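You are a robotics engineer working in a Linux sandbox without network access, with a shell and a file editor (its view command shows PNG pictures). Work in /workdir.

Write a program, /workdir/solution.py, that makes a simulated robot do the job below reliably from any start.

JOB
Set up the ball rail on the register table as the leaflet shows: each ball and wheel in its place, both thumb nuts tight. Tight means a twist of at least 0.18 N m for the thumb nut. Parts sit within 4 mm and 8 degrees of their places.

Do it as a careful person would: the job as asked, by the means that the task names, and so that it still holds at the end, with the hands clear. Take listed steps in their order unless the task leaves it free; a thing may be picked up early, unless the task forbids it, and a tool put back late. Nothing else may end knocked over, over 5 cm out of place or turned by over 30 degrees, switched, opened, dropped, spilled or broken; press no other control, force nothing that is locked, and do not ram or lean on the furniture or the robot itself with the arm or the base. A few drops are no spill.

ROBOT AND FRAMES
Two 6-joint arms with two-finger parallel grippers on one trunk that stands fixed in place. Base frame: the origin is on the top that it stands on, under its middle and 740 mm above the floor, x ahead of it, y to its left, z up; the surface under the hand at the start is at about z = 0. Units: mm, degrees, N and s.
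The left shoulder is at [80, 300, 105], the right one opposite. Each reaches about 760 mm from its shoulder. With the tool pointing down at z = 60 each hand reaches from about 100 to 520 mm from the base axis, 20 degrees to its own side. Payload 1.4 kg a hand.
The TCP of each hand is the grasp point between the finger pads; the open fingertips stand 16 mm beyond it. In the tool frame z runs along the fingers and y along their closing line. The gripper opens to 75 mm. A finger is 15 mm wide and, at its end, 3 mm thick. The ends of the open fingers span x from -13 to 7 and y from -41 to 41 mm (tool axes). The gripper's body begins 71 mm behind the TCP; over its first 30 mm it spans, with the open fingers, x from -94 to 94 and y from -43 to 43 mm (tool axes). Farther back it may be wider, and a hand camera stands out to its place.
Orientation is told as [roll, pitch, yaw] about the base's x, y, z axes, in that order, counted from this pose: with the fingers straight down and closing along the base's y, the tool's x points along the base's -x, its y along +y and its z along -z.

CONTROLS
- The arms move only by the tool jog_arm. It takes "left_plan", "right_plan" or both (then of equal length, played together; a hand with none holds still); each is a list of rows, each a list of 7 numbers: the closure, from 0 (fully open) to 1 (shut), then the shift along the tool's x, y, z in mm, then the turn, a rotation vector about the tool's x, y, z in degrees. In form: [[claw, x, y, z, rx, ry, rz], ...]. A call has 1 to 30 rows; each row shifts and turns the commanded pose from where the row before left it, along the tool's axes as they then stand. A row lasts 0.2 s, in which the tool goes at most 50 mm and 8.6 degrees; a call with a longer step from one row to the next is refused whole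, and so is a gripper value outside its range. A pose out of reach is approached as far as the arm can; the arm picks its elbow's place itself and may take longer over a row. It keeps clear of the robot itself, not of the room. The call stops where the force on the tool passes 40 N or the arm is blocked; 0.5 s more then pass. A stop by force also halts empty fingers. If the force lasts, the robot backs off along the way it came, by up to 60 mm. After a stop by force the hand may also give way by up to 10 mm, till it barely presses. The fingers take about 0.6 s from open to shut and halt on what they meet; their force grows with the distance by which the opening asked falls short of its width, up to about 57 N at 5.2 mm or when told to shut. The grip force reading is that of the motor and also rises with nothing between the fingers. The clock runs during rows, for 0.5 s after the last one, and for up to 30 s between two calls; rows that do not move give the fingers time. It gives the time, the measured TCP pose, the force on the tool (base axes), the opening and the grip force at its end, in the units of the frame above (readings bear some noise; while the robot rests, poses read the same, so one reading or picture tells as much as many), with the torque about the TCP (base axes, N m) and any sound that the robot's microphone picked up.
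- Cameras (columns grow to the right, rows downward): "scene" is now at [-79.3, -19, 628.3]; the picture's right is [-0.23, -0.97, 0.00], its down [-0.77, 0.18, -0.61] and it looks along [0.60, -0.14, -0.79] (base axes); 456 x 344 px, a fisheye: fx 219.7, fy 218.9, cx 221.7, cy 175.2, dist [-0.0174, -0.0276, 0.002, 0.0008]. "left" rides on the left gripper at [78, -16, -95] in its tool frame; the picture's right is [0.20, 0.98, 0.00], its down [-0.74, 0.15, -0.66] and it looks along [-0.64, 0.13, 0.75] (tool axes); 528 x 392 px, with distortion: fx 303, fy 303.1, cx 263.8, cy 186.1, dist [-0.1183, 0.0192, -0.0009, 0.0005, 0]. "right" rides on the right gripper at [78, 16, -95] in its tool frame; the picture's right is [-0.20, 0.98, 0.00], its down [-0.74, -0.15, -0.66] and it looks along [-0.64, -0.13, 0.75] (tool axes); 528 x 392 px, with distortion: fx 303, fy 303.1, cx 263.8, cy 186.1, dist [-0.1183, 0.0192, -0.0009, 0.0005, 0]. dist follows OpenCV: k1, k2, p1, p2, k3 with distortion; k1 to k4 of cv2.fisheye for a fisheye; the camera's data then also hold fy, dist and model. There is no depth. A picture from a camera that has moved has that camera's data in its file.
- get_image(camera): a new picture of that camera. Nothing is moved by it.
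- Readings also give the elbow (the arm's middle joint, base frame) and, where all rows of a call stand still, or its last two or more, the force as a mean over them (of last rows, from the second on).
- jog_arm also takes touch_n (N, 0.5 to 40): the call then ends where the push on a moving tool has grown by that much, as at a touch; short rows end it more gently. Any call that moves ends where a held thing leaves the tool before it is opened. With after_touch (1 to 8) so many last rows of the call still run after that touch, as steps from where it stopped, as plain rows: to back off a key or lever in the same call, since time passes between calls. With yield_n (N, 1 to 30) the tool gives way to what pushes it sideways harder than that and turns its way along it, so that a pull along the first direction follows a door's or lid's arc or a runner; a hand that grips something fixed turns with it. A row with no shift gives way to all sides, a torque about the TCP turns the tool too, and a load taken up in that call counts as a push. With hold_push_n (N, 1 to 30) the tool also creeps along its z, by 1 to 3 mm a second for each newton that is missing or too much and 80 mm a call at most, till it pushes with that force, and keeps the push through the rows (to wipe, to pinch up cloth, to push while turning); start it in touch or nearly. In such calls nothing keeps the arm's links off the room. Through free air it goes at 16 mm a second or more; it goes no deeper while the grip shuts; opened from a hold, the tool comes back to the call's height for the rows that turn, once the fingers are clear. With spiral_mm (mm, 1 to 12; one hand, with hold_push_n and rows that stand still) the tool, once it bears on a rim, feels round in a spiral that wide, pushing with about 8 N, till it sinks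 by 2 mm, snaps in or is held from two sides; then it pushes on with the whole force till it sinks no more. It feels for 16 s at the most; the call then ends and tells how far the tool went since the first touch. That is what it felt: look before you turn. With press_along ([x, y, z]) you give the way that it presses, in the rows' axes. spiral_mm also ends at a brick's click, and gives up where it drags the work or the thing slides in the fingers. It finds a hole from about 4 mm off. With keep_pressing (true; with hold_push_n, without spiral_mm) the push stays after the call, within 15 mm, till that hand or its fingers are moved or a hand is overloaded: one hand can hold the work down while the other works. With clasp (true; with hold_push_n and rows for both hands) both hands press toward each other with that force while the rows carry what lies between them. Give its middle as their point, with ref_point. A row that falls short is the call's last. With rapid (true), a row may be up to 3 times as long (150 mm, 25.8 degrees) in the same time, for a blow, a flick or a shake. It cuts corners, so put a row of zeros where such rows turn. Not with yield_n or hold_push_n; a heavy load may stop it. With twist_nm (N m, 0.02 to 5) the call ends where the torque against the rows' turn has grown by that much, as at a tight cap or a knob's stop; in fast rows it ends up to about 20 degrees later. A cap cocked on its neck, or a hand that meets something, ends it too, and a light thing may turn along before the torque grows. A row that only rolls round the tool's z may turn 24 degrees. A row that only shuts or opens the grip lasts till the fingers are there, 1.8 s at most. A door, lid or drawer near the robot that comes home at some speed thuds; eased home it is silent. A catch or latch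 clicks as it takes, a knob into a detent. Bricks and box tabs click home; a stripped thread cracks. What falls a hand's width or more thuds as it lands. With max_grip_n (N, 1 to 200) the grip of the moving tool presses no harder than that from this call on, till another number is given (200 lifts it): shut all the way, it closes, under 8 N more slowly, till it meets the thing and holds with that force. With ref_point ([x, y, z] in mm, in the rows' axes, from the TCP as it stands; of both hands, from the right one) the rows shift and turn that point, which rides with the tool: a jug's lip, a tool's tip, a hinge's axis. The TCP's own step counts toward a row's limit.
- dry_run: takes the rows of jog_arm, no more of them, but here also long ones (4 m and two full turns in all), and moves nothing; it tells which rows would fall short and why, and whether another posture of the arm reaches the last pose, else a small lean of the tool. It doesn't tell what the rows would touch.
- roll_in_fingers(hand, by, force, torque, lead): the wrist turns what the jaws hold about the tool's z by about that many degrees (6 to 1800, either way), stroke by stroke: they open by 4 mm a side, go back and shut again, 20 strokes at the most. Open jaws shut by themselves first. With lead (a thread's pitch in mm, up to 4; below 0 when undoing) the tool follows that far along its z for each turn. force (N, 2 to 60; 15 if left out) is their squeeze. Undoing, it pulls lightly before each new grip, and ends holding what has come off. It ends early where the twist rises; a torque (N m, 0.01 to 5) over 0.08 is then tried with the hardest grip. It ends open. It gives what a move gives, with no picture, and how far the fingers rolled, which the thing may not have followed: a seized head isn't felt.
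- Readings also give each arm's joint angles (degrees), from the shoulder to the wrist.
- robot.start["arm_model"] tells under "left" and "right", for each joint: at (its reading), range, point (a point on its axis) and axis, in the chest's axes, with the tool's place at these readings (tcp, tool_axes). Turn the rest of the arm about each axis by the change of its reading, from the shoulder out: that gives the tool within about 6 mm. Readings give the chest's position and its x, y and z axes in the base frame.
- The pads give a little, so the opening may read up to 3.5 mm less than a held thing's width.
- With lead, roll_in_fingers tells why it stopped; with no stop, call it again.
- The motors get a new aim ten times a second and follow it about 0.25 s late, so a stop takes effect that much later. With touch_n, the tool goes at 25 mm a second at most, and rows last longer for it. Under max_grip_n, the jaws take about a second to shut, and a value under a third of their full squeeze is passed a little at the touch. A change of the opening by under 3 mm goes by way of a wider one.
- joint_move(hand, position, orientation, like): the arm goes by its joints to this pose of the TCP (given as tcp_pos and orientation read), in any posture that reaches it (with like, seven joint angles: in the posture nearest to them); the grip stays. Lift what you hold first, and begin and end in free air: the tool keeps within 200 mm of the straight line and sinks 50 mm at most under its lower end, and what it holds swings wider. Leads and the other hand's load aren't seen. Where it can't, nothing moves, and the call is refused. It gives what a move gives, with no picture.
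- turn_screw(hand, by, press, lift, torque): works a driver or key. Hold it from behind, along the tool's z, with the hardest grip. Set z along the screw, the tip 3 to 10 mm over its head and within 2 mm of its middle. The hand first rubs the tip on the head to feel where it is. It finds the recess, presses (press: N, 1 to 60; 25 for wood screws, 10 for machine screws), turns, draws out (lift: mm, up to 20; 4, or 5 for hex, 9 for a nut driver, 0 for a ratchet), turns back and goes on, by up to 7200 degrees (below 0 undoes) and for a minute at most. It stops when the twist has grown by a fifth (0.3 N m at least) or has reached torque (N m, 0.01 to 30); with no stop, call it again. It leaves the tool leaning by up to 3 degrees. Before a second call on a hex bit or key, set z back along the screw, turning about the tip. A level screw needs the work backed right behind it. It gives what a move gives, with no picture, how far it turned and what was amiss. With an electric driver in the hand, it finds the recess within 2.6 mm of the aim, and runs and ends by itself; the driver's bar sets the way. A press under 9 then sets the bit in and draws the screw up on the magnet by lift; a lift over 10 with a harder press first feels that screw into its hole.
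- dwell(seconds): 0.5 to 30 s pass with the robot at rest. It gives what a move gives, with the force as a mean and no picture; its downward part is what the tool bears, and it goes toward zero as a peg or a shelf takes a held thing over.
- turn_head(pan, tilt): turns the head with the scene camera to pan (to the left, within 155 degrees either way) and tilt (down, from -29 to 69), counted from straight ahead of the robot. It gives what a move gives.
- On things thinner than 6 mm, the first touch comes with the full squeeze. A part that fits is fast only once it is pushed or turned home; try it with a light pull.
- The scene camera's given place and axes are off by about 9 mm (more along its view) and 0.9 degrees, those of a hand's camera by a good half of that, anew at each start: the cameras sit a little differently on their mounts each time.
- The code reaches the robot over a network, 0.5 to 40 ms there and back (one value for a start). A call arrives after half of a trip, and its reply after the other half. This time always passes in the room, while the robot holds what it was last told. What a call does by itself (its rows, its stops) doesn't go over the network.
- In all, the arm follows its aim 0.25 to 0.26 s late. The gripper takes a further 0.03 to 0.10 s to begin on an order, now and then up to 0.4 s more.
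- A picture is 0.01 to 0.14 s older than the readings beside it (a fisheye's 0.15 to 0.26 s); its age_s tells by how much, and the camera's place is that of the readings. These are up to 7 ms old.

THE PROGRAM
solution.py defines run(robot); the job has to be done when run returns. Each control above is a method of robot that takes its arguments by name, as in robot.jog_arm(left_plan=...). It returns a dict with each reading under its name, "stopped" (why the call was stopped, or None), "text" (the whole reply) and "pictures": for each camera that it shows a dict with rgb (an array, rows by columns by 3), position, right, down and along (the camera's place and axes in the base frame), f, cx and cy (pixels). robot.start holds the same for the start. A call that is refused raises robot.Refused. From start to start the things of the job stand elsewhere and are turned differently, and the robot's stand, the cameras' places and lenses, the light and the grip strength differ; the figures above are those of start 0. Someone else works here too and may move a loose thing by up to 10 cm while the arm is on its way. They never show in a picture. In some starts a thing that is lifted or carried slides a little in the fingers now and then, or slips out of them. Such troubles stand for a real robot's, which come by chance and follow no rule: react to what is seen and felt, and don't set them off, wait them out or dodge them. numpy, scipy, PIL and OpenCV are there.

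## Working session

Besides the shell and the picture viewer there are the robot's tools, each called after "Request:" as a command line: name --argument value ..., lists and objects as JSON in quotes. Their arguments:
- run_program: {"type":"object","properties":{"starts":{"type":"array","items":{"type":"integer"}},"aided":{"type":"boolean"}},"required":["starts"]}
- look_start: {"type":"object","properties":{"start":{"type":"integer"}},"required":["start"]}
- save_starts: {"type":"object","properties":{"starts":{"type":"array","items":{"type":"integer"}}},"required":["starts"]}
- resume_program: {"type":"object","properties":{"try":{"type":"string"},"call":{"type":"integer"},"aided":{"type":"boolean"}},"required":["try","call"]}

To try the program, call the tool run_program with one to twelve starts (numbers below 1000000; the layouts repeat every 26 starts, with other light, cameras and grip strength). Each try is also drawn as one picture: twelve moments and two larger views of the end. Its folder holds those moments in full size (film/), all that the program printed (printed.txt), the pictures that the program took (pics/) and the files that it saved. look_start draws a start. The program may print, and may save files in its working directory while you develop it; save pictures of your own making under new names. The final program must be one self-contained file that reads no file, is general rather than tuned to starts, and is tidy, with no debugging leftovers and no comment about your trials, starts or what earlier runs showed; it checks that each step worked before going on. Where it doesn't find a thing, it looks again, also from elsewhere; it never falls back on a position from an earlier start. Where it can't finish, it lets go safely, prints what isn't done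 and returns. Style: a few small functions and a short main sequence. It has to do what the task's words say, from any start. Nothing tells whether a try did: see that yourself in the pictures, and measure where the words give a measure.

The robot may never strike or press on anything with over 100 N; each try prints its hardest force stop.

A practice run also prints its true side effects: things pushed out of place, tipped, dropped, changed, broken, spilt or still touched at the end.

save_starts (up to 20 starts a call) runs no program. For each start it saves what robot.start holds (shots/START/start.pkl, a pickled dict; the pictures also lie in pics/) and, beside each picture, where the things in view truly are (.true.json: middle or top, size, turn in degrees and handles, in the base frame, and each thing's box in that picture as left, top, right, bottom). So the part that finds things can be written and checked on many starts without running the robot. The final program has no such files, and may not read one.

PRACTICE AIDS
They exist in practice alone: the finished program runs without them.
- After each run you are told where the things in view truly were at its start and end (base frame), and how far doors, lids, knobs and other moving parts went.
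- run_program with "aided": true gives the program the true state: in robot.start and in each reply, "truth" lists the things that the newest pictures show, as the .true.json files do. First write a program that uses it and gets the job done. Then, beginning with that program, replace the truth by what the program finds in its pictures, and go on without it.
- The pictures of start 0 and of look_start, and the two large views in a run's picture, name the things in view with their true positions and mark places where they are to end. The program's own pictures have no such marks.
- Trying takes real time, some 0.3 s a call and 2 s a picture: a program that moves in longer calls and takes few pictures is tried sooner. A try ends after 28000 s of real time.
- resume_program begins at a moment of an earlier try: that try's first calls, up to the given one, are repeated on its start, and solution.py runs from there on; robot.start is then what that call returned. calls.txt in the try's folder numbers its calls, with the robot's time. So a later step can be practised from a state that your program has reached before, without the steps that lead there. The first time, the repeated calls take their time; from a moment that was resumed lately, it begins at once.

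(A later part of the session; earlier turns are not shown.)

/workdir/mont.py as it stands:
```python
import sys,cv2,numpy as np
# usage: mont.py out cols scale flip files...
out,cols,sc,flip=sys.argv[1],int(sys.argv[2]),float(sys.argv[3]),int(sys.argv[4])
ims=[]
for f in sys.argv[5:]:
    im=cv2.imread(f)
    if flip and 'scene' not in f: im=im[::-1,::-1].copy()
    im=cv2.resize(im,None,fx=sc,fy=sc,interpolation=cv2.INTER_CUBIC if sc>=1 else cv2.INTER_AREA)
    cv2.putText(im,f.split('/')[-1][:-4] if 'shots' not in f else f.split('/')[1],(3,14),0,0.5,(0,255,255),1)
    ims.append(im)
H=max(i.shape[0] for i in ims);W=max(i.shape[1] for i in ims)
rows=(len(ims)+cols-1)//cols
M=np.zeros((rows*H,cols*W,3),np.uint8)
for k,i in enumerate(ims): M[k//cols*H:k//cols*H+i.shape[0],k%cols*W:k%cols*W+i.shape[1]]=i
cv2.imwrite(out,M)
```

```bash
cd /workdir && python3 mont.py v/a.png 2 0.9 0 $(ls runs/029_start26/f049*sight*.jpg | head -1) $(ls runs/029_start26/f049*in_place*.jpg | head -1) $(ls runs/029_start26/f05[0-9]*in_place*.jpg | head -1) $(ls runs/029_start26/f2[23][0-9]*in_place*.jpg | head -1)
```

```text
(no output)
```

View /workdir/v/a.png

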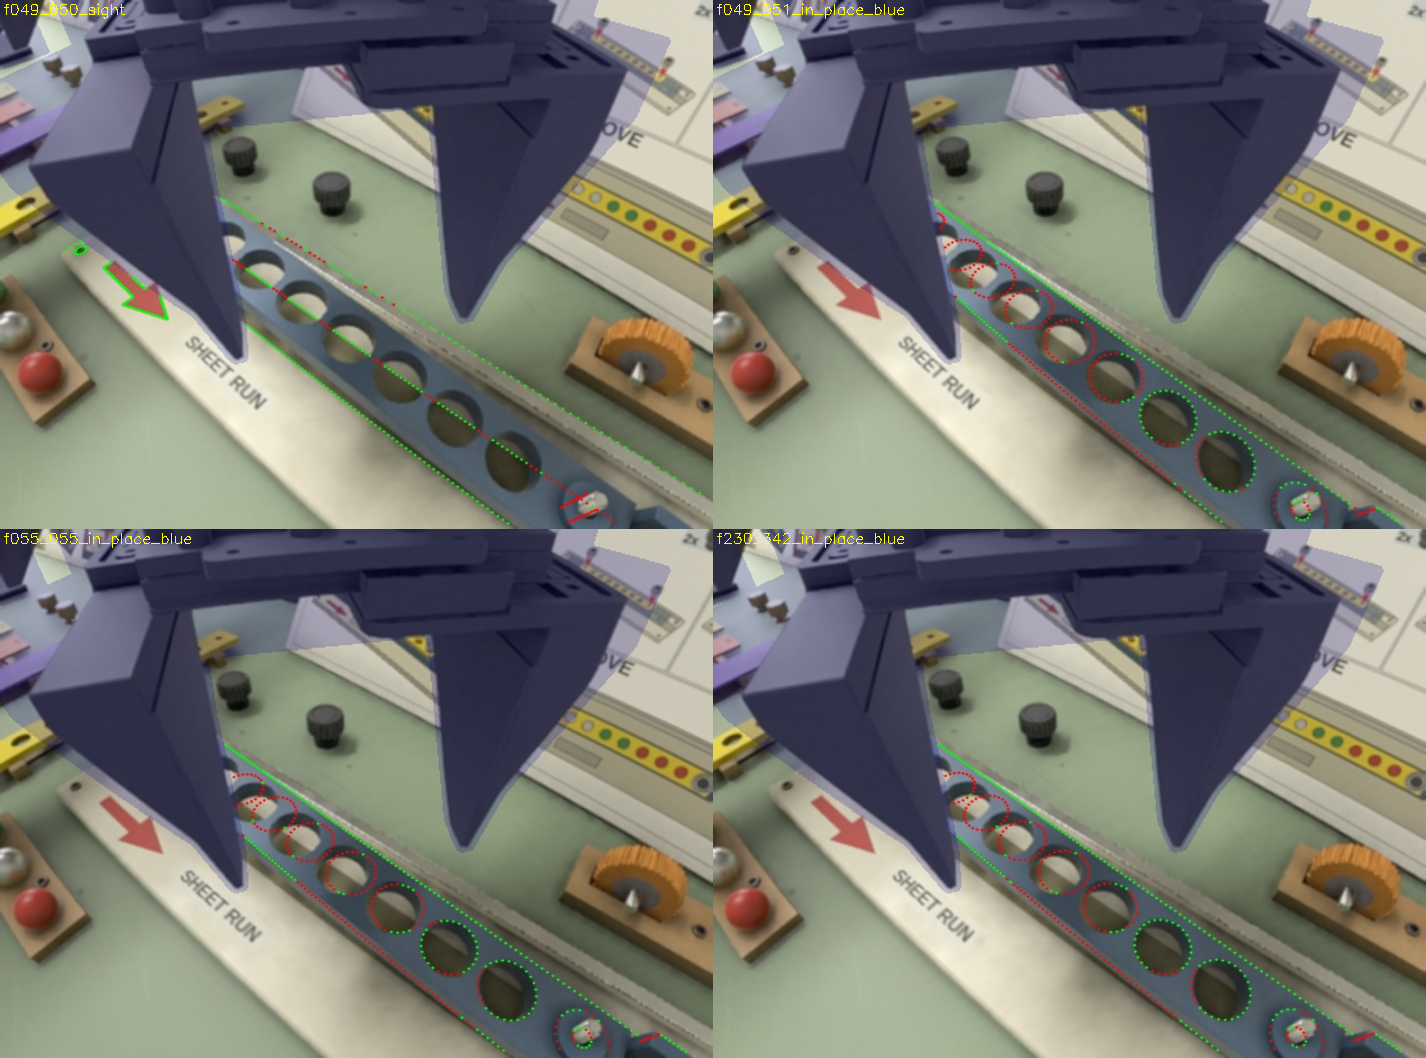

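```bash
cd /workdir && sed -n '/^\[39\]/,/^\[48\]/p' runs/029_start26/moves.txt | cut -c1-170; echo; grep -v "fit calibrate\|examine\|stops so far" runs/029_start36/log.txt | sed -n '/checkpoint 7/,/checkpoint 9/p' | cut -c1-150 | grep -v "fit sight" ; sed -n '/^\[35[0-9]\]/,/^\[388\]/p' runs/029_start36/moves.txt | cut -c1-170
```

```text
[39] r carry<put_bar goal [279.1 -38.1  98.7] [-0.  0. 90.] miss [ 2.2  0.2  6.6  0.5 -0.1  0.1] F [-1.9 -2.1 -3.5] w 33.8
[40] r move<lower goal [279.1 -38.1  72.7] [-0.  0. 90.] miss [-0.2 -0.3 -2.1  0.4  0.  -0.1] F [ 0.3 -0.2 -0.7] w 33.8
[41] r settle<move goal [279.1 -38.1  72.7] [-0.  0. 90.] miss [ 1.   0.1  0.2  0.4  0.  -0.2] F [ 1.4  2.3 -1. ] w 33.8
[43] r lower<g goal [278.9 -38.2  58.9] [-1.  0. 90.] miss [-0.2 -0.1 -5.1 -0.6  0.1 -0.2] F [-0.6 -1.7  0.9] w 33.8
[44] r lower<g goal [279.2 -38.2  30.6] [-0. -0. 90.] miss [ -0.1   1.8 -22.3  -0.2   0.4   0.3] F [ 1.7  4.6 16.2] w 33.8
[46] r move<let_go goal [278.6 -39.2  68.9] [-1. -1. 90.] miss [-0.4  0.2  8.   0.7 -0.4  0. ] F [2.6 4.  0.3] w 44.8
[47] r settle<move goal [278.6 -39.2  68.9] [-1. -1. 90.] miss [-0.6 -0.8  0.1 -0.1 -0.1 -0.1] F [ 0.8  0.5 -0.1] w 44.8
[48] r travel<look_at goal [265.1 -54.6 100. ] [ 0.  0. 50.] miss [-0.1 -0.1 -0.3  0.3 -0.  -0.3] F [-0.7 -0.5 -0.8] w 74.9

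#### checkpoint 7 call 349 t=416.6 real=685
   [353] choose_grip ('right', 'thumb nut', array([340.04,  59.52,   0.01]), 'lean 10 roll 0')
   [356] fit pick_black n=154 share 0.82 step [ 0.93  0.41  0.1   0.12  0.04 -0.  ]
   [364] fit held_black n=154 share 0.62 step [-0.26  0.24  0.1  -0.   -0.16 -0.  ]
   [367] wiggle (2.5, array([ 243.95, -153.94,   51.01]))
   [370] fit held_black n=154 share 0.61 step [-0.05  0.03  0.09  0.08 -0.39 -0.  ]
   [373] wiggle (3.5, array([ 243.85, -154.34,   50.9 ]))
   [376] fit held_black n=154 share 0.63 step [-0.13  0.04  0.15  0.04  0.13  0.  ]
   [380] wiggle (5, array([ 243.76, -154.82,   51.26]))
   [383] fit held_black n=154 share 0.62 step [-0.09  0.    0.09 -0.    0.05  0.  ]
   [387] wiggle (5, array([ 243.77, -155.02,   51.09]))
Trouble: the thumb nut does not go into its place
   [389] fit held_black n=154 share 0.60 step [-0.28  0.    0.19  0.05 -0.09 -0.  ]
   [401] fit in_place_black n=154 share 0.16 step [-0.55 -0.21 -3.27  0.24 -0.7  -0.  ]
   [401] in_place ('thumb nut', False)
   [404] choose_grip ('right', 'thumb nut', array([340.87,  61.83,   0.06]), 'lean 10 roll 0')
   [407] fit pick_black n=154 share 0.81 step [ 0.58  0.35  0.17  0.07  0.04 -0.  ]
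   [417] fit held_black n=154 share 0.66 step [-0.55  0.26  0.23  0.02 -0.14  0.  ]
   [421] wiggle (2.5, array([ 244.34, -154.1 ,   51.32]))
   [424] fit held_black n=154 share 0.64 step [-0.07  0.07  0.09  0.06 -0.06  0.  ]
   [427] wiggle (3.5, array([ 243.95, -153.61,   51.33]))
   [430] fit held_black n=154 share 0.63 step [-0.06 -0.01  0.06  0.03 -0.03  0.  ]
   [434] wiggle (5, array([ 244.61, -154.94,   51.23]))
   [437] fit held_black n=154 share 0.64 step [ 0.02  0.   -0.03  0.01  0.05 -0.  ]
   [441] wiggle (5, array([ 244.15, -154.77,   51.14]))
Trouble: the thumb nut does not go into its place
   [443] fit held_black n=154 share 0.61 step [-0.21  0.    0.22 -0.02  0.13 -0.  ]
   [454] fit in_place_black n=154 share 0.15 step [-0.43 -0.27 -1.2   0.39 -0.56 -0.  ]
   [454] in_place ('thumb nut', False)
   [457] choose_grip ('right', 'thumb nut', array([341.42,  62.59,   0.04]), 'lean 10 roll 15')
   [460] fit pick_black n=154 share 0.79 step [ 0.22 -0.01  0.28  0.14  0.1   0.  ]
Trouble: the fingers missed the thumb nut
   [472] fit in_place_black n=154 share 0.22 step [-0.44 -0.22 -2.76  0.35 -0.7   0.  ]
   [472] in_place ('thumb nut', False)
   [476] choose_grip ('left', 'thumb nut', array([345.48, 138.93,  -0.05]), 'lean 0 roll -45')
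   [479] fit pick_black n=154 share 0.74 step [ 0.37  0.2  -0.05 -0.2   0.02  0.  ]
   [485] fit held_black n=154 share 0.58 step [-1.17 -0.11  0.19 -0.17 -0.    0.  ]
   [494] choose_grip ('right', 'thumb nut', array([112.87, -30.86,   0.33]), 'lean 0 roll 0')
   [497] fit pick_black n=154 share 0.71 step [-0.2   0.02  0.25  0.05  0.21 -0.  ]
   [506] fit held_black n=154 share 0.63 step [-0.54  0.15  1.14 -0.01  0.16  0.  ]
   [509] lower [ 0.08  0.21  1.26  0.1  -0.14 -0.36]
   [514] fit in_place_black n=154 share 0.79 step [-0.13  0.43  1.03  0.18  0.2  -0.  ]
   [514] in_place ('thumb nut', True)
#### checkpoint 8 call 514 t=648.2 real=1101
   [517] choose_grip ('right', 'rubber wheel', array([ 340.96, -241.05,   22.13]), 'lean 1 roll 78')
   [520] fit pick_black n=74 share 0.76 step [ 0.31 -0.    0.41  1.42 -0.    1.71]
   [526] fit held_black n=74 share 0.90 step [-1.04 -0.09  0.43  0.06  0.    0.01]
Trouble: the right hand does not get to [243. 121.  69.]
   [532] ! stopped in row 12 (right hand): the force on the tool passed its limit at 43 N (the readings are from after the stop); the commanded pose i
Trouble: the right arm was stopped in row 12 (right hand): the force on the tool passed its limit at 43 N (the readings are from after the stop); the 
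   [534] fit held_black n=74 share 0.98 step [ 5.41  0.03 -1.13 -0.01 -0.   -0.01]
   [548] fit in_place_black n=74 share 0.39 step [-3.52 -5.75  0.04 -0.41 -0.    1.5 ]
   [548] in_place ('rubber wheel', False)
   [552] choose_grip ('right', 'rubber wheel', array([ 341.18, -240.22,   22.14]), 'lean 1 roll 79')
   [555] fit pick_black n=74 share 0.77 step [-0.95 -0.38 -0.11  1.62 -0.    1.57]
   [564] fit held_black n=74 share 0.91 step [-1.12 -0.2   0.67  0.07  0.    0.07]
   [571] lower [-0.17  0.66  2.19 -0.2  -0.49  0.15]
   [576] fit in_place_black n=74 share 0.67 step [-0.33 -0.07  0.23  0.06 -0.    1.22]
   [576] in_place ('rubber wheel', True)
#### checkpoint 9 call 576 t=726.4 real=1243
[350] l travel<park goal [290. 370. 115.] [0. 0. 0.] miss [-2.1  0.2 -0.2 -0.4  0.4  0.2] F [-2.5 -0.9 -2.6] w 75.0
[351] r travel<look_at goal [259.  -49.5 100. ] [ 0.  0. 52.] miss [ 1.3  0.  -0.9 -0.2  0.2 -0.1] F [-3.1 -2.9 -1.6] w 74.9
[354] r travel<pick goal [335.5  53.6  61.4] [ 5. -9. 52.] miss [-1.3  1.  -2.2 -0.2  0.   0.1] F [0.6 0.6 2.4] w 27.0
[357] r move<pick goal [337.4  56.6  46.7] [ 5. -9. 52.] miss [-0.5  0.9 -0.5 -0.  -0.1 -0.1] F [-1.6  1.2  1.1] w 41.1
[358] r move<pick goal [339.5  59.4  27. ] [ 5. -9. 52.] miss [-0.6  0.1  0.2 -0.  -0.1 -0.1] F [0.4 1.4 0.5] w 41.1
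[360] r move<pick goal [340.2  59.6  49.4] [ 5. -9. 52.] miss [ 0.6  0.9  1.7  0.3 -0.2 -0.1] F [-2.2 -3.  -1. ] w 26.3
[361] r travel<carry goal [ 242.4 -155.5  105.3] [  3. -10.  38.] miss [-0.1 -1.2  1.1 -0.2  0.1  0.3] F [-1.6 -0.6 -0.2] w 26.3
[362] r move<lower goal [ 242.4 -155.5   79.3] [  3. -10.  38.] miss [ 1.3 -0.6 -2.4 -0.2  0.2  0.2] F [1.4 1.3 1.1] w 26.3
[363] r settle<move goal [ 242.4 -155.5   79.3] [  3. -10.  38.] miss [ 1.   0.2  1.4  0.4 -0.4 -0.1] F [-0.6  0.4 -0.6] w 26.3
[365] r settle<lower goal [ 242.8 -155.4   79.2] [  3. -10.  38.] miss [-0.5  0.4  0.7 -0.  -0.1 -0.2] F [-1.3  0.  -1.3] w 26.3
[366] r lower<g goal [ 242.8 -155.4   65.2] [  3. -10.  38.] miss [ -0.8  -0.2 -11.   -0.4   0.6  -0.2] F [-0.2  0.5  7.2] w 26.3
[368] r move<lower goal [ 242.8 -155.4   79.2] [  3. -10.  38.] miss [-0.9 -0.6  2.9 -0.1  0.2 -0.1] F [1.3 0.6 6.5] w 26.3
[369] r settle<move goal [ 242.8 -155.4   79.2] [  3. -10.  38.] miss [-1.1 -0.6  2.7 -0.1  0.2 -0.1] F [-0.8 -0.7  1.6] w 26.3
[371] r settle<lower goal [ 243.  -155.3   79.1] [ 3. -9. 38.] miss [-0.8 -0.4  2.7 -0.3  0.3 -0.1] F [-0.3 -0.6  0.6] w 26.3
[372] r lower<g goal [ 243.  -155.3   65.1] [ 3. -9. 38.] miss [ -0.9  -0.2 -10.8  -0.1   0.5  -0.1] F [ 0.6  0.8 11.5] w 26.3
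[374] r move<lower goal [ 243.  -155.3   79.1] [ 3. -9. 38.] miss [-0.5 -0.6  3.  -0.   0.4  0.1] F [0.6 0.5 7.7] w 26.3
[375] r settle<move goal [ 243.  -155.3   79.1] [ 3. -9. 38.] miss [-0.9 -0.4  2.9  0.1  0.1  0.1] F [-0.7 -1.3  4.7] w 26.3
[377] r settle<lower goal [ 243.1 -155.3   79. ] [ 3. -9. 38.] miss [-0.9  0.3  2.5  0.  -0.2  0.1] F [-0.5 -0.2  1.7] w 26.3
[378] r lower<g goal [ 243.1 -155.3   65. ] [ 3. -9. 38.] miss [ -0.1  -0.8 -11.1  -0.3   0.5  -0.1] F [ 3.7  0.6 11.9] w 26.3
[381] r move<lower goal [ 243.1 -155.3   79. ] [ 3. -9. 38.] miss [-0.8 -0.1  2.7 -0.2 -0.2  0.1] F [-2.  -0.3  9. ] w 26.3
[382] r settle<move goal [ 243.1 -155.3   79. ] [ 3. -9. 38.] miss [-0.4 -0.5  2.8 -0.1 -0.   0.1] F [ 2.4 -0.4  8. ] w 26.3
[384] r settle<lower goal [ 243.1 -155.2   78.9] [ 3. -9. 38.] miss [-0.4 -0.3  2.6 -0.1 -0.2  0.2] F [0.4 0.2 5.3] w 26.3
[385] r lower<g goal [ 243.1 -155.2   64.9] [ 3. -9. 38.] miss [ -0.5  -0.1 -11.   -0.2   0.4   0.2] F [ 1.2  0.7 15.1] w 26.3
[388] r travel<carry goal [340.5  60.3 104.9] [  6. -13.  52.] miss [ 6.3  7.  30.8  2.2 -3.5  0.2] F [-5.8 -6.5 -2.4] w 26.3
```

```bash
cd /workdir && sed -n '/^\[52[3-9]\]/,/^\[54[0-9]\]/p' runs/029_start36/moves.txt | cut -c1-170; python3 mont.py v/a.png 2 0.9 0 $(ls runs/029_start26/f535*sight*.jpg | head -1) $(ls runs/029_start36/f530*sight*.jpg | head -1) $(ls runs/029_start36/f3[67][0-9]*held*.jpg | head -1) $(ls runs/029_start36/f3[78][0-9]*held*.jpg | tail -2 | head -1)
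```

```text
[524] r move<pick goal [ 341.9 -241.4   68.9] [ 2.  2. 91.] miss [ 1.1  0.5  2.7  0.1 -0.4 -0. ] F [-2.8 -1.9 -2. ] w 13.3
[525] r travel<carry goal [243.  120.4 123.9] [ 11. -16.  90.] miss [-0.9  0.4 -4.6 -0.3  0.   0.1] F [-3.7 -4.9 -3. ] w 13.3
[527] r move<put_wheel goal [242.9 121.4  88.5] [  9. -12.  90.] miss [-1.2 -0.6 -0.  -0.1  0.3 -0.1] F [-3.7 -6.5 -2.5] w 13.3
[528] r move<lower goal [242.9 121.4  69. ] [ 8. -8. 90.] miss [ -2.4  -1.2 -16.9  -1.6   1.2   0.1] F [2.6 7.2 7.8] w 13.3
[529] r settle<move goal [242.9 121.4  69. ] [ 8. -8. 90.] miss [ -1.7  -1.7 -14.6  -1.9   1.4  -0.1] F [1.2 0.6 9.3] w 13.3
[531] r settle<lower goal [242.9 121.4  69. ] [ 8. -8. 90.] miss [ -2.4  -1.9 -14.4  -1.4   1.3   0.1] F [ 1.3  1.3 15.4] w 13.3
[532] r travel<carry goal [ 341.8 -244.3  123.9] [10. -6. 91.] miss [  84.9 -338.3   42.9  -24.6   -5.5   -6.5] F [-3.8 -3.7 -0.2] w 13.7
[533] r travel<carry goal [ 341.8 -244.3  123.9] [10. -6. 91.] miss [ -1.8   4.7 -14.7   2.6   1.9   0.2] F [-0.5  1.1 -0.4] w 13.5
[535] r move<set_down goal [ 342.  -249.7   60.1] [10. -6. 91.] miss [-0.7  0.5 -3.3  0.7  0.4  0.1] F [0.  0.5 0.5] w 13.5
[536] r settle<move goal [ 342.  -249.7   60.1] [10. -6. 91.] miss [ 0.2  0.   1.3 -0.1 -0.2 -0.2] F [3.9 0.4 1.6] w 13.5
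[537] r move<set_down goal [ 342.  -249.7   44.1] [10. -6. 91.] miss [-0.4  0.5 -1.3 -0.1 -0.  -0.2] F [0.2 0.1 1.7] w 13.5
[539] r move<let_go goal [ 344.3 -255.9   79.3] [10. -6. 91.] miss [ 1.6 -0.1  4.1  0.1 -0.5  0.1] F [-1.6  0.3  0. ] w 24.4
[541] r travel<park goal [ 290. -370.  115.] [0. 0. 0.] miss [-0.5 -1.  -1.6 -0.3  0.1 -0.5] F [ 1.  -0.6 -0.1] w 75.0
```

View /workdir/v/a.png

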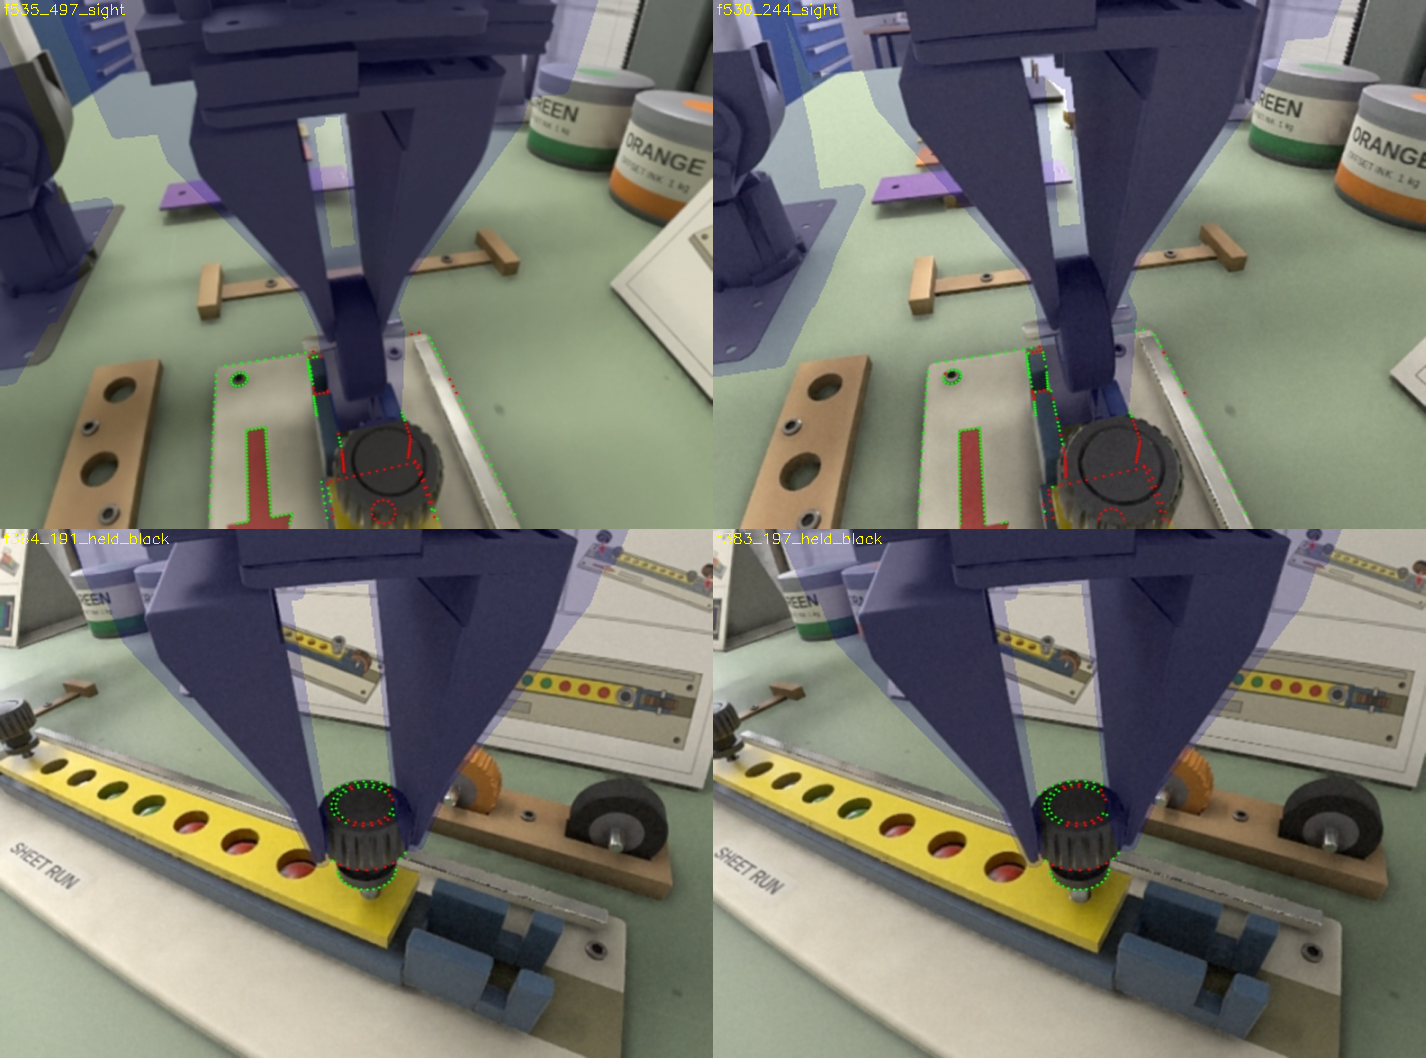

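```bash
cd /workdir; wc -l src/*.py; cat src/d_arm.py
```

```text
  291 src/a_vision.py
  222 src/b_things.py
   92 src/c_kin.py
  281 src/d_arm.py
  420 src/e_steps.py
   52 src/f_main.py
 1358 total


# ---------------------------------------------------------------- arms

class Trouble(Exception):
    """A step that did not work."""


def pointing(yaw, lean=0.0):
    """The tool's axes with its camera looking along yaw and its fingers leaning that way."""
    return turn(yaw * Z) @ turn(-lean * Y) @ DOWN


def raised(T, dz):
    return frame(dz * Z) @ T


def heading(v):
    return np.degrees(np.arctan2(v[1], v[0]))


def apart(A, B):
    """The level distance between two frames."""
    return np.linalg.norm(A[:2, 3] - B[:2, 3])


class Arm:
    """One arm with its hand and camera. Poses are true ones, as far as the table's sightings tell."""

    def __init__(self, cell, side):
        self.cell, self.side, self.sign = cell, side, 1 if side == "left" else -1
        self.linkage = Linkage(cell.state["arm_model"][side], cell.state["chest position"])
        self.mount = inv(self.read) @ Picture(cell.state["pictures"][side]).pose
        self.home = frame((290, self.sign * 370, 115), pointing(0))
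        self.claw, self.load, self.in_hand, self.origin = 0.0, None, None, None

    def reading(self, name):
        return np.array(self.cell.state[f"{self.side}_{name}"])

    @property
    def width(self):
        return float(self.reading("width"))

    @property
    def angles(self):
        return self.reading("joint angles")[JOINTS]

    @property
    def read(self):
        R = Rotation.from_euler("xyz", self.reading("orientation"), degrees=True).as_matrix()
        return frame(self.reading("tcp_pos"), R @ DOWN)

    @property
    def pose(self):
        return shifted(self.read, self.linkage.error(self.angles)[0])

    def holding(self, T):
        """The tool's pose with its load at T."""
        return T @ inv(self.in_hand)

    def polar(self, T):
        """The level distance and the bearing of T from the arm's foot."""
        way = (T[:3, 3] - self.linkage.base)[:2]
        return np.linalg.norm(way), heading(way)

    def roll(self, T):
        """How far the camera at this pose of the tool is turned away from looking outward."""
        return (heading(-T[:, 0]) - self.polar(T)[1] + 180) % 360 - 180

    def as_read(self, goal):
        """What the readings are when the tool is truly at goal."""
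        read = shifted(goal, -self.linkage.error(self.angles)[0])
        return shifted(goal, -self.linkage.error(self.linkage.solve(read)[0])[0])

    def reaches(self, *goals):
        return all(self.linkage.solve(self.as_read(goal))[1] > 2 for goal in goals)

    def clears_body(self, *goals):
        """Whether the hand keeps clear of the robot at these poses, with some room to spare."""
        inward = frame(turn(self.polar(goals[-1])[1] * Z) @ (-8 * X))
        way = [self.read] + [self.as_read(T) for T in (self.outside(goals[0]), *[inward @ goal for goal in goals])]
        return not any("fall short" in key for key in self.cell.robot.dry_run(**{self.side + "_plan": self.rows(way)}))

    def outside(self, T):
        """T, moved away from the arm's foot if it is close to it."""
        radius, bearing = self.polar(T)
        return frame(turn(bearing * Z) @ (max(0, 190 - radius) * X)) @ T

    def round_foot(self, start, end):
        """The way from start to end that keeps away from the arm's foot."""
        start, end = self.outside(start), self.outside(end)
        if min(self.polar(frame(p))[0] for p in np.linspace(start[:3, 3], end[:3, 3], 9)) > 150:
            return [start, end]
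        bearing, roll = np.mean([(self.polar(T)[1], self.roll(T)) for T in (start, end)], 0)
        return [start, self.aloft(frame(self.linkage.base + turn(bearing * Z) @ (220, 0, 100), pointing(bearing + roll))), end]

    def leaning(self, T):
        """T, with the fingers leaning outward as far as it takes to reach it."""
        axis = turn(self.polar(T)[1] * Z) @ -Y
        for lean in range(0, 41, 4):
            if self.reaches(goal := shifted(T, np.r_[0, 0, 0, lean * axis])):
                return goal
        raise Trouble(f"the {self.side} arm cannot reach {np.round(T[:3, 3])}")

    def aloft(self, T):
        """T, raised till the hand and its load pass over all that stands on the bench."""
        points = np.vstack([hand_parts(30)[0], CAMERA] + ([apply(self.in_hand, self.load.box)] if self.load else []))
        return raised(T, max(0, self.cell.top + 10 - apply(T, points)[:, 2].min()))

    def rows(self, way):
        return [[self.claw, *map(float, step_of(inv(a) @ b))] for a, b in zip(way, way[1:])]

    def jog(self, way, **options):
        """Move through these poses, given as they read, one a row. Tells whether twist_nm stopped the move."""
        rows = self.rows([self.read, *way])
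        for first in range(0, len(rows), 30):
            stopped = self.cell.call("jog_arm", **{self.side + "_plan": rows[first:first + 30]}, **options)["stopped"]
            if stopped and "twist_nm" in options and "torque" in stopped:
                return True
            if stopped and not self.load and "left the tool" in stopped:
                break
            if stopped:
                raise Trouble(f"the {self.side} arm was {stopped}")
        return False

    def go(self, *goals, pace=None):
        """Move through the goals, starting and ending gently at each."""
        way, pace = [self.read], pace or (28 if self.load else 40)
        for goal in map(self.as_read, goals):
            start, leg = way[-1], offset(way[-1], goal)
            if abs(leg[5]) > 90 and abs(self.roll(shifted(start, leg / 2))) > 120:
                leg[3:] *= 1 - 360 / np.linalg.norm(leg[3:])
            shares = np.ones(int(max(np.linalg.norm(leg[:3]) / pace, np.linalg.norm(leg[3:]) / min(8, pace / 4)) + 0.95) + 1)
            shares[[0, -1]] = 0.5
            way += [shifted(start, share * leg) for share in np.cumsum(shares) / shares.sum()]
        self.jog(way[1:])

    def miss(self, goal):
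        way = offset(self.pose, goal)
        return max(np.linalg.norm(way[:3]), 2 * np.linalg.norm(way[3:]))

    def settle(self, goal, within=1.5, tries=3):
        """Creep up on a goal close by, without pressing on if something is in the way."""
        for _ in range(tries):
            before = self.miss(goal)
            if before <= within:
                return
            self.go(goal)
            if self.miss(goal) > max(2, 0.7 * before):
                return

    def move(self, goal, within=3, pace=None):
        self.go(goal, pace=pace)
        self.settle(goal, within)

    def confirm(self, goal):
        if self.miss(goal) > 6:
            raise Trouble(f"the {self.side} hand does not get to {np.round(goal[:3, 3])}")

    def travel(self, goal, *then):
        """Go to goal over the top of all that stands on the bench."""
        start, end = self.aloft(self.pose), self.aloft(goal)
        way = [self.pose]
        for T in (start, *self.round_foot(start, end), end):
            if np.linalg.norm(T[:3, 3] - way[-1][:3, 3]) > 4 and np.linalg.norm(T[:3, 3] - goal[:3, 3]) > 4:
                way.append(self.leaning(T))
        self.go(*way[1:], goal, *then)

    def park(self):
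        if self.miss(self.home) > 15:
            self.travel(self.home)

    def open(self, width=75):
        self.claw, self.load = 1 - width / 75, None
        self.jog([self.read] * 3, max_grip_n=200)

    def grip(self, kind):
        self.claw = 1.0
        self.jog([self.read] * 5, max_grip_n=kind.squeeze)
        if abs(self.width - kind.width + 0.5) > 3:
            raise Trouble(f"the fingers missed the {kind.name}")

    def picture(self, data, width):
        """A picture of the hand's camera in the tool's frame, less what the hand hides."""
        pic = Picture(data)
        pic.pose = self.mount
        for part in hand_parts(width):
            pic.hide(part)
        return pic

    def look(self, at_load=True):
        """A picture whose pose is checked against the table if that shows. It also updates the load's place."""
        pic = self.picture(self.cell.call("get_image", camera=self.side)["pictures"][self.side], self.width)
        if self.load and at_load:
            found = measure_held(pic, self.load, self.in_hand)
            if found.share < 0.25 or abs(self.width - self.load.width) > 4:
                raise Trouble(f"the {self.load.name} is not where it was in the fingers")
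            self.in_hand = found.pose
        if self.load:
            pic.hide(apply(self.in_hand, self.load.box))
        pic.pose = self.pose @ self.mount
        self.cell.hide_robot(pic, [arm for arm in self.cell.arms if arm is not self])
        if len(seen_edges(pic, self.cell.anchor, np.eye(4))[0]) > 90:
            self.linkage.sight(pic, self.angles, self.read, self.mount, self.cell.anchor, 0)
        return pic

    def look_at(self, T):
        """A picture of the place T, with the open hand well above it."""
        radius, bearing = self.polar(T)
        bearing = np.clip(bearing, -85, 85)
        yaw = bearing - self.sign * (90 if radius < 170 else 0)
        self.cell.make_way(self)
        self.claw = 0.0
        self.travel(frame(self.linkage.base + turn(bearing * Z) @ (np.clip(radius - 20, 180, 320), 0, 100), pointing(yaw)))
        return self.look()

    def calibrate(self, views):
        """Learn the camera's mount from the fingers and the arm's errors from the table, seen from these poses."""
        shots, self.linkage.sightings = [], []
        for view in views:
            self.travel(self.leaning(view))
            shots.append((self.cell.call("get_image", camera=self.side)["pictures"][self.side], self.angles, self.read))
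        pic = Picture({**shots[0][0], "rgb": np.mean([shot[0]["rgb"] for shot in shots], 0)})
        pic.pose = self.mount
        fits = [fit(pic, finger_outline(75), frame(nearer * unit(self.mount[:3, 3])), [5, 5, 5, 0.4, 0.4, 0.4], 44)
                for nearer in range(-30, 31, 6)]
        fingers = max(fits, key=lambda found: found.share)
        if fingers.share < 0.7:
            raise Trouble(f"the {self.side} camera does not show its fingers clearly")
        self.mount = inv(fingers.pose) @ self.mount
        for pixels in (64, 16):
            for data, angles, read in shots:
                self.linkage.sightings = [sighting for sighting in self.linkage.sightings if sighting[0] is not angles]
                self.linkage.sight(self.picture(data, 75), angles, read, self.mount, self.cell.anchor, pixels)
        if len(self.linkage.sightings) < len(views) - 1:
            raise Trouble(f"the {self.side} camera does not find the register table")


class Cell:
    """The robot, the table and what has been put on it."""

    def __init__(self, robot):
        self.robot, self.state = robot, dict(robot.start)
        self.arms = [Arm(self, "left"), Arm(self, "right")]
        self.table = self.anchor = self.view = None
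        self.top, self.filled, self.troubled = STUD_TOP, [], False

    def call(self, name, **arguments):
        reply = getattr(self.robot, name)(**arguments)
        self.state.update(reply)
        return reply

    def hide_robot(self, pic, arms):
        """Leave the robot's trunk and feet and these arms out of the picture."""
        pic.hide(corners((-55, -55, 0), (55, 55, 60)))
        for arm in self.arms:
            pic.hide(arm.linkage.base + corners((-40, -105, 0), (40, 105, 5)))
        for arm in arms:
            tool, joints, _ = arm.linkage.chain(arm.angles)
            for a, b in zip([arm.linkage.base, *joints[1:]], joints[1:]):
                pic.hide(np.vstack([end + corners([-25] * 3, [25] * 3) for end in (a, b)]), 1)
            pic.hide(apply(tool, corners((-40, -70, -140), (30, 70, 16))), 1)

    def overview(self):
        """A new picture of the head's camera."""
        self.view = Picture(self.call("get_image", camera="scene")["pictures"]["scene"])
        self.hide_robot(self.view, self.arms)
        return self.view

    def seat(self, y, z, yaw=90):
        """A frame on the line of the studs."""
        return self.table @ frame((0, y, z), turn(yaw * Z))

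    def arm_for(self, T, liked=None):
        """The liked arm if T is well within its reach, else the nearer one."""
        return liked if liked and liked.polar(T)[0] < 480 else min(self.arms, key=lambda arm: arm.polar(T)[0])

    def make_way(self, arm):
        for other in self.arms:
            if other is not arm:
                other.park()
```

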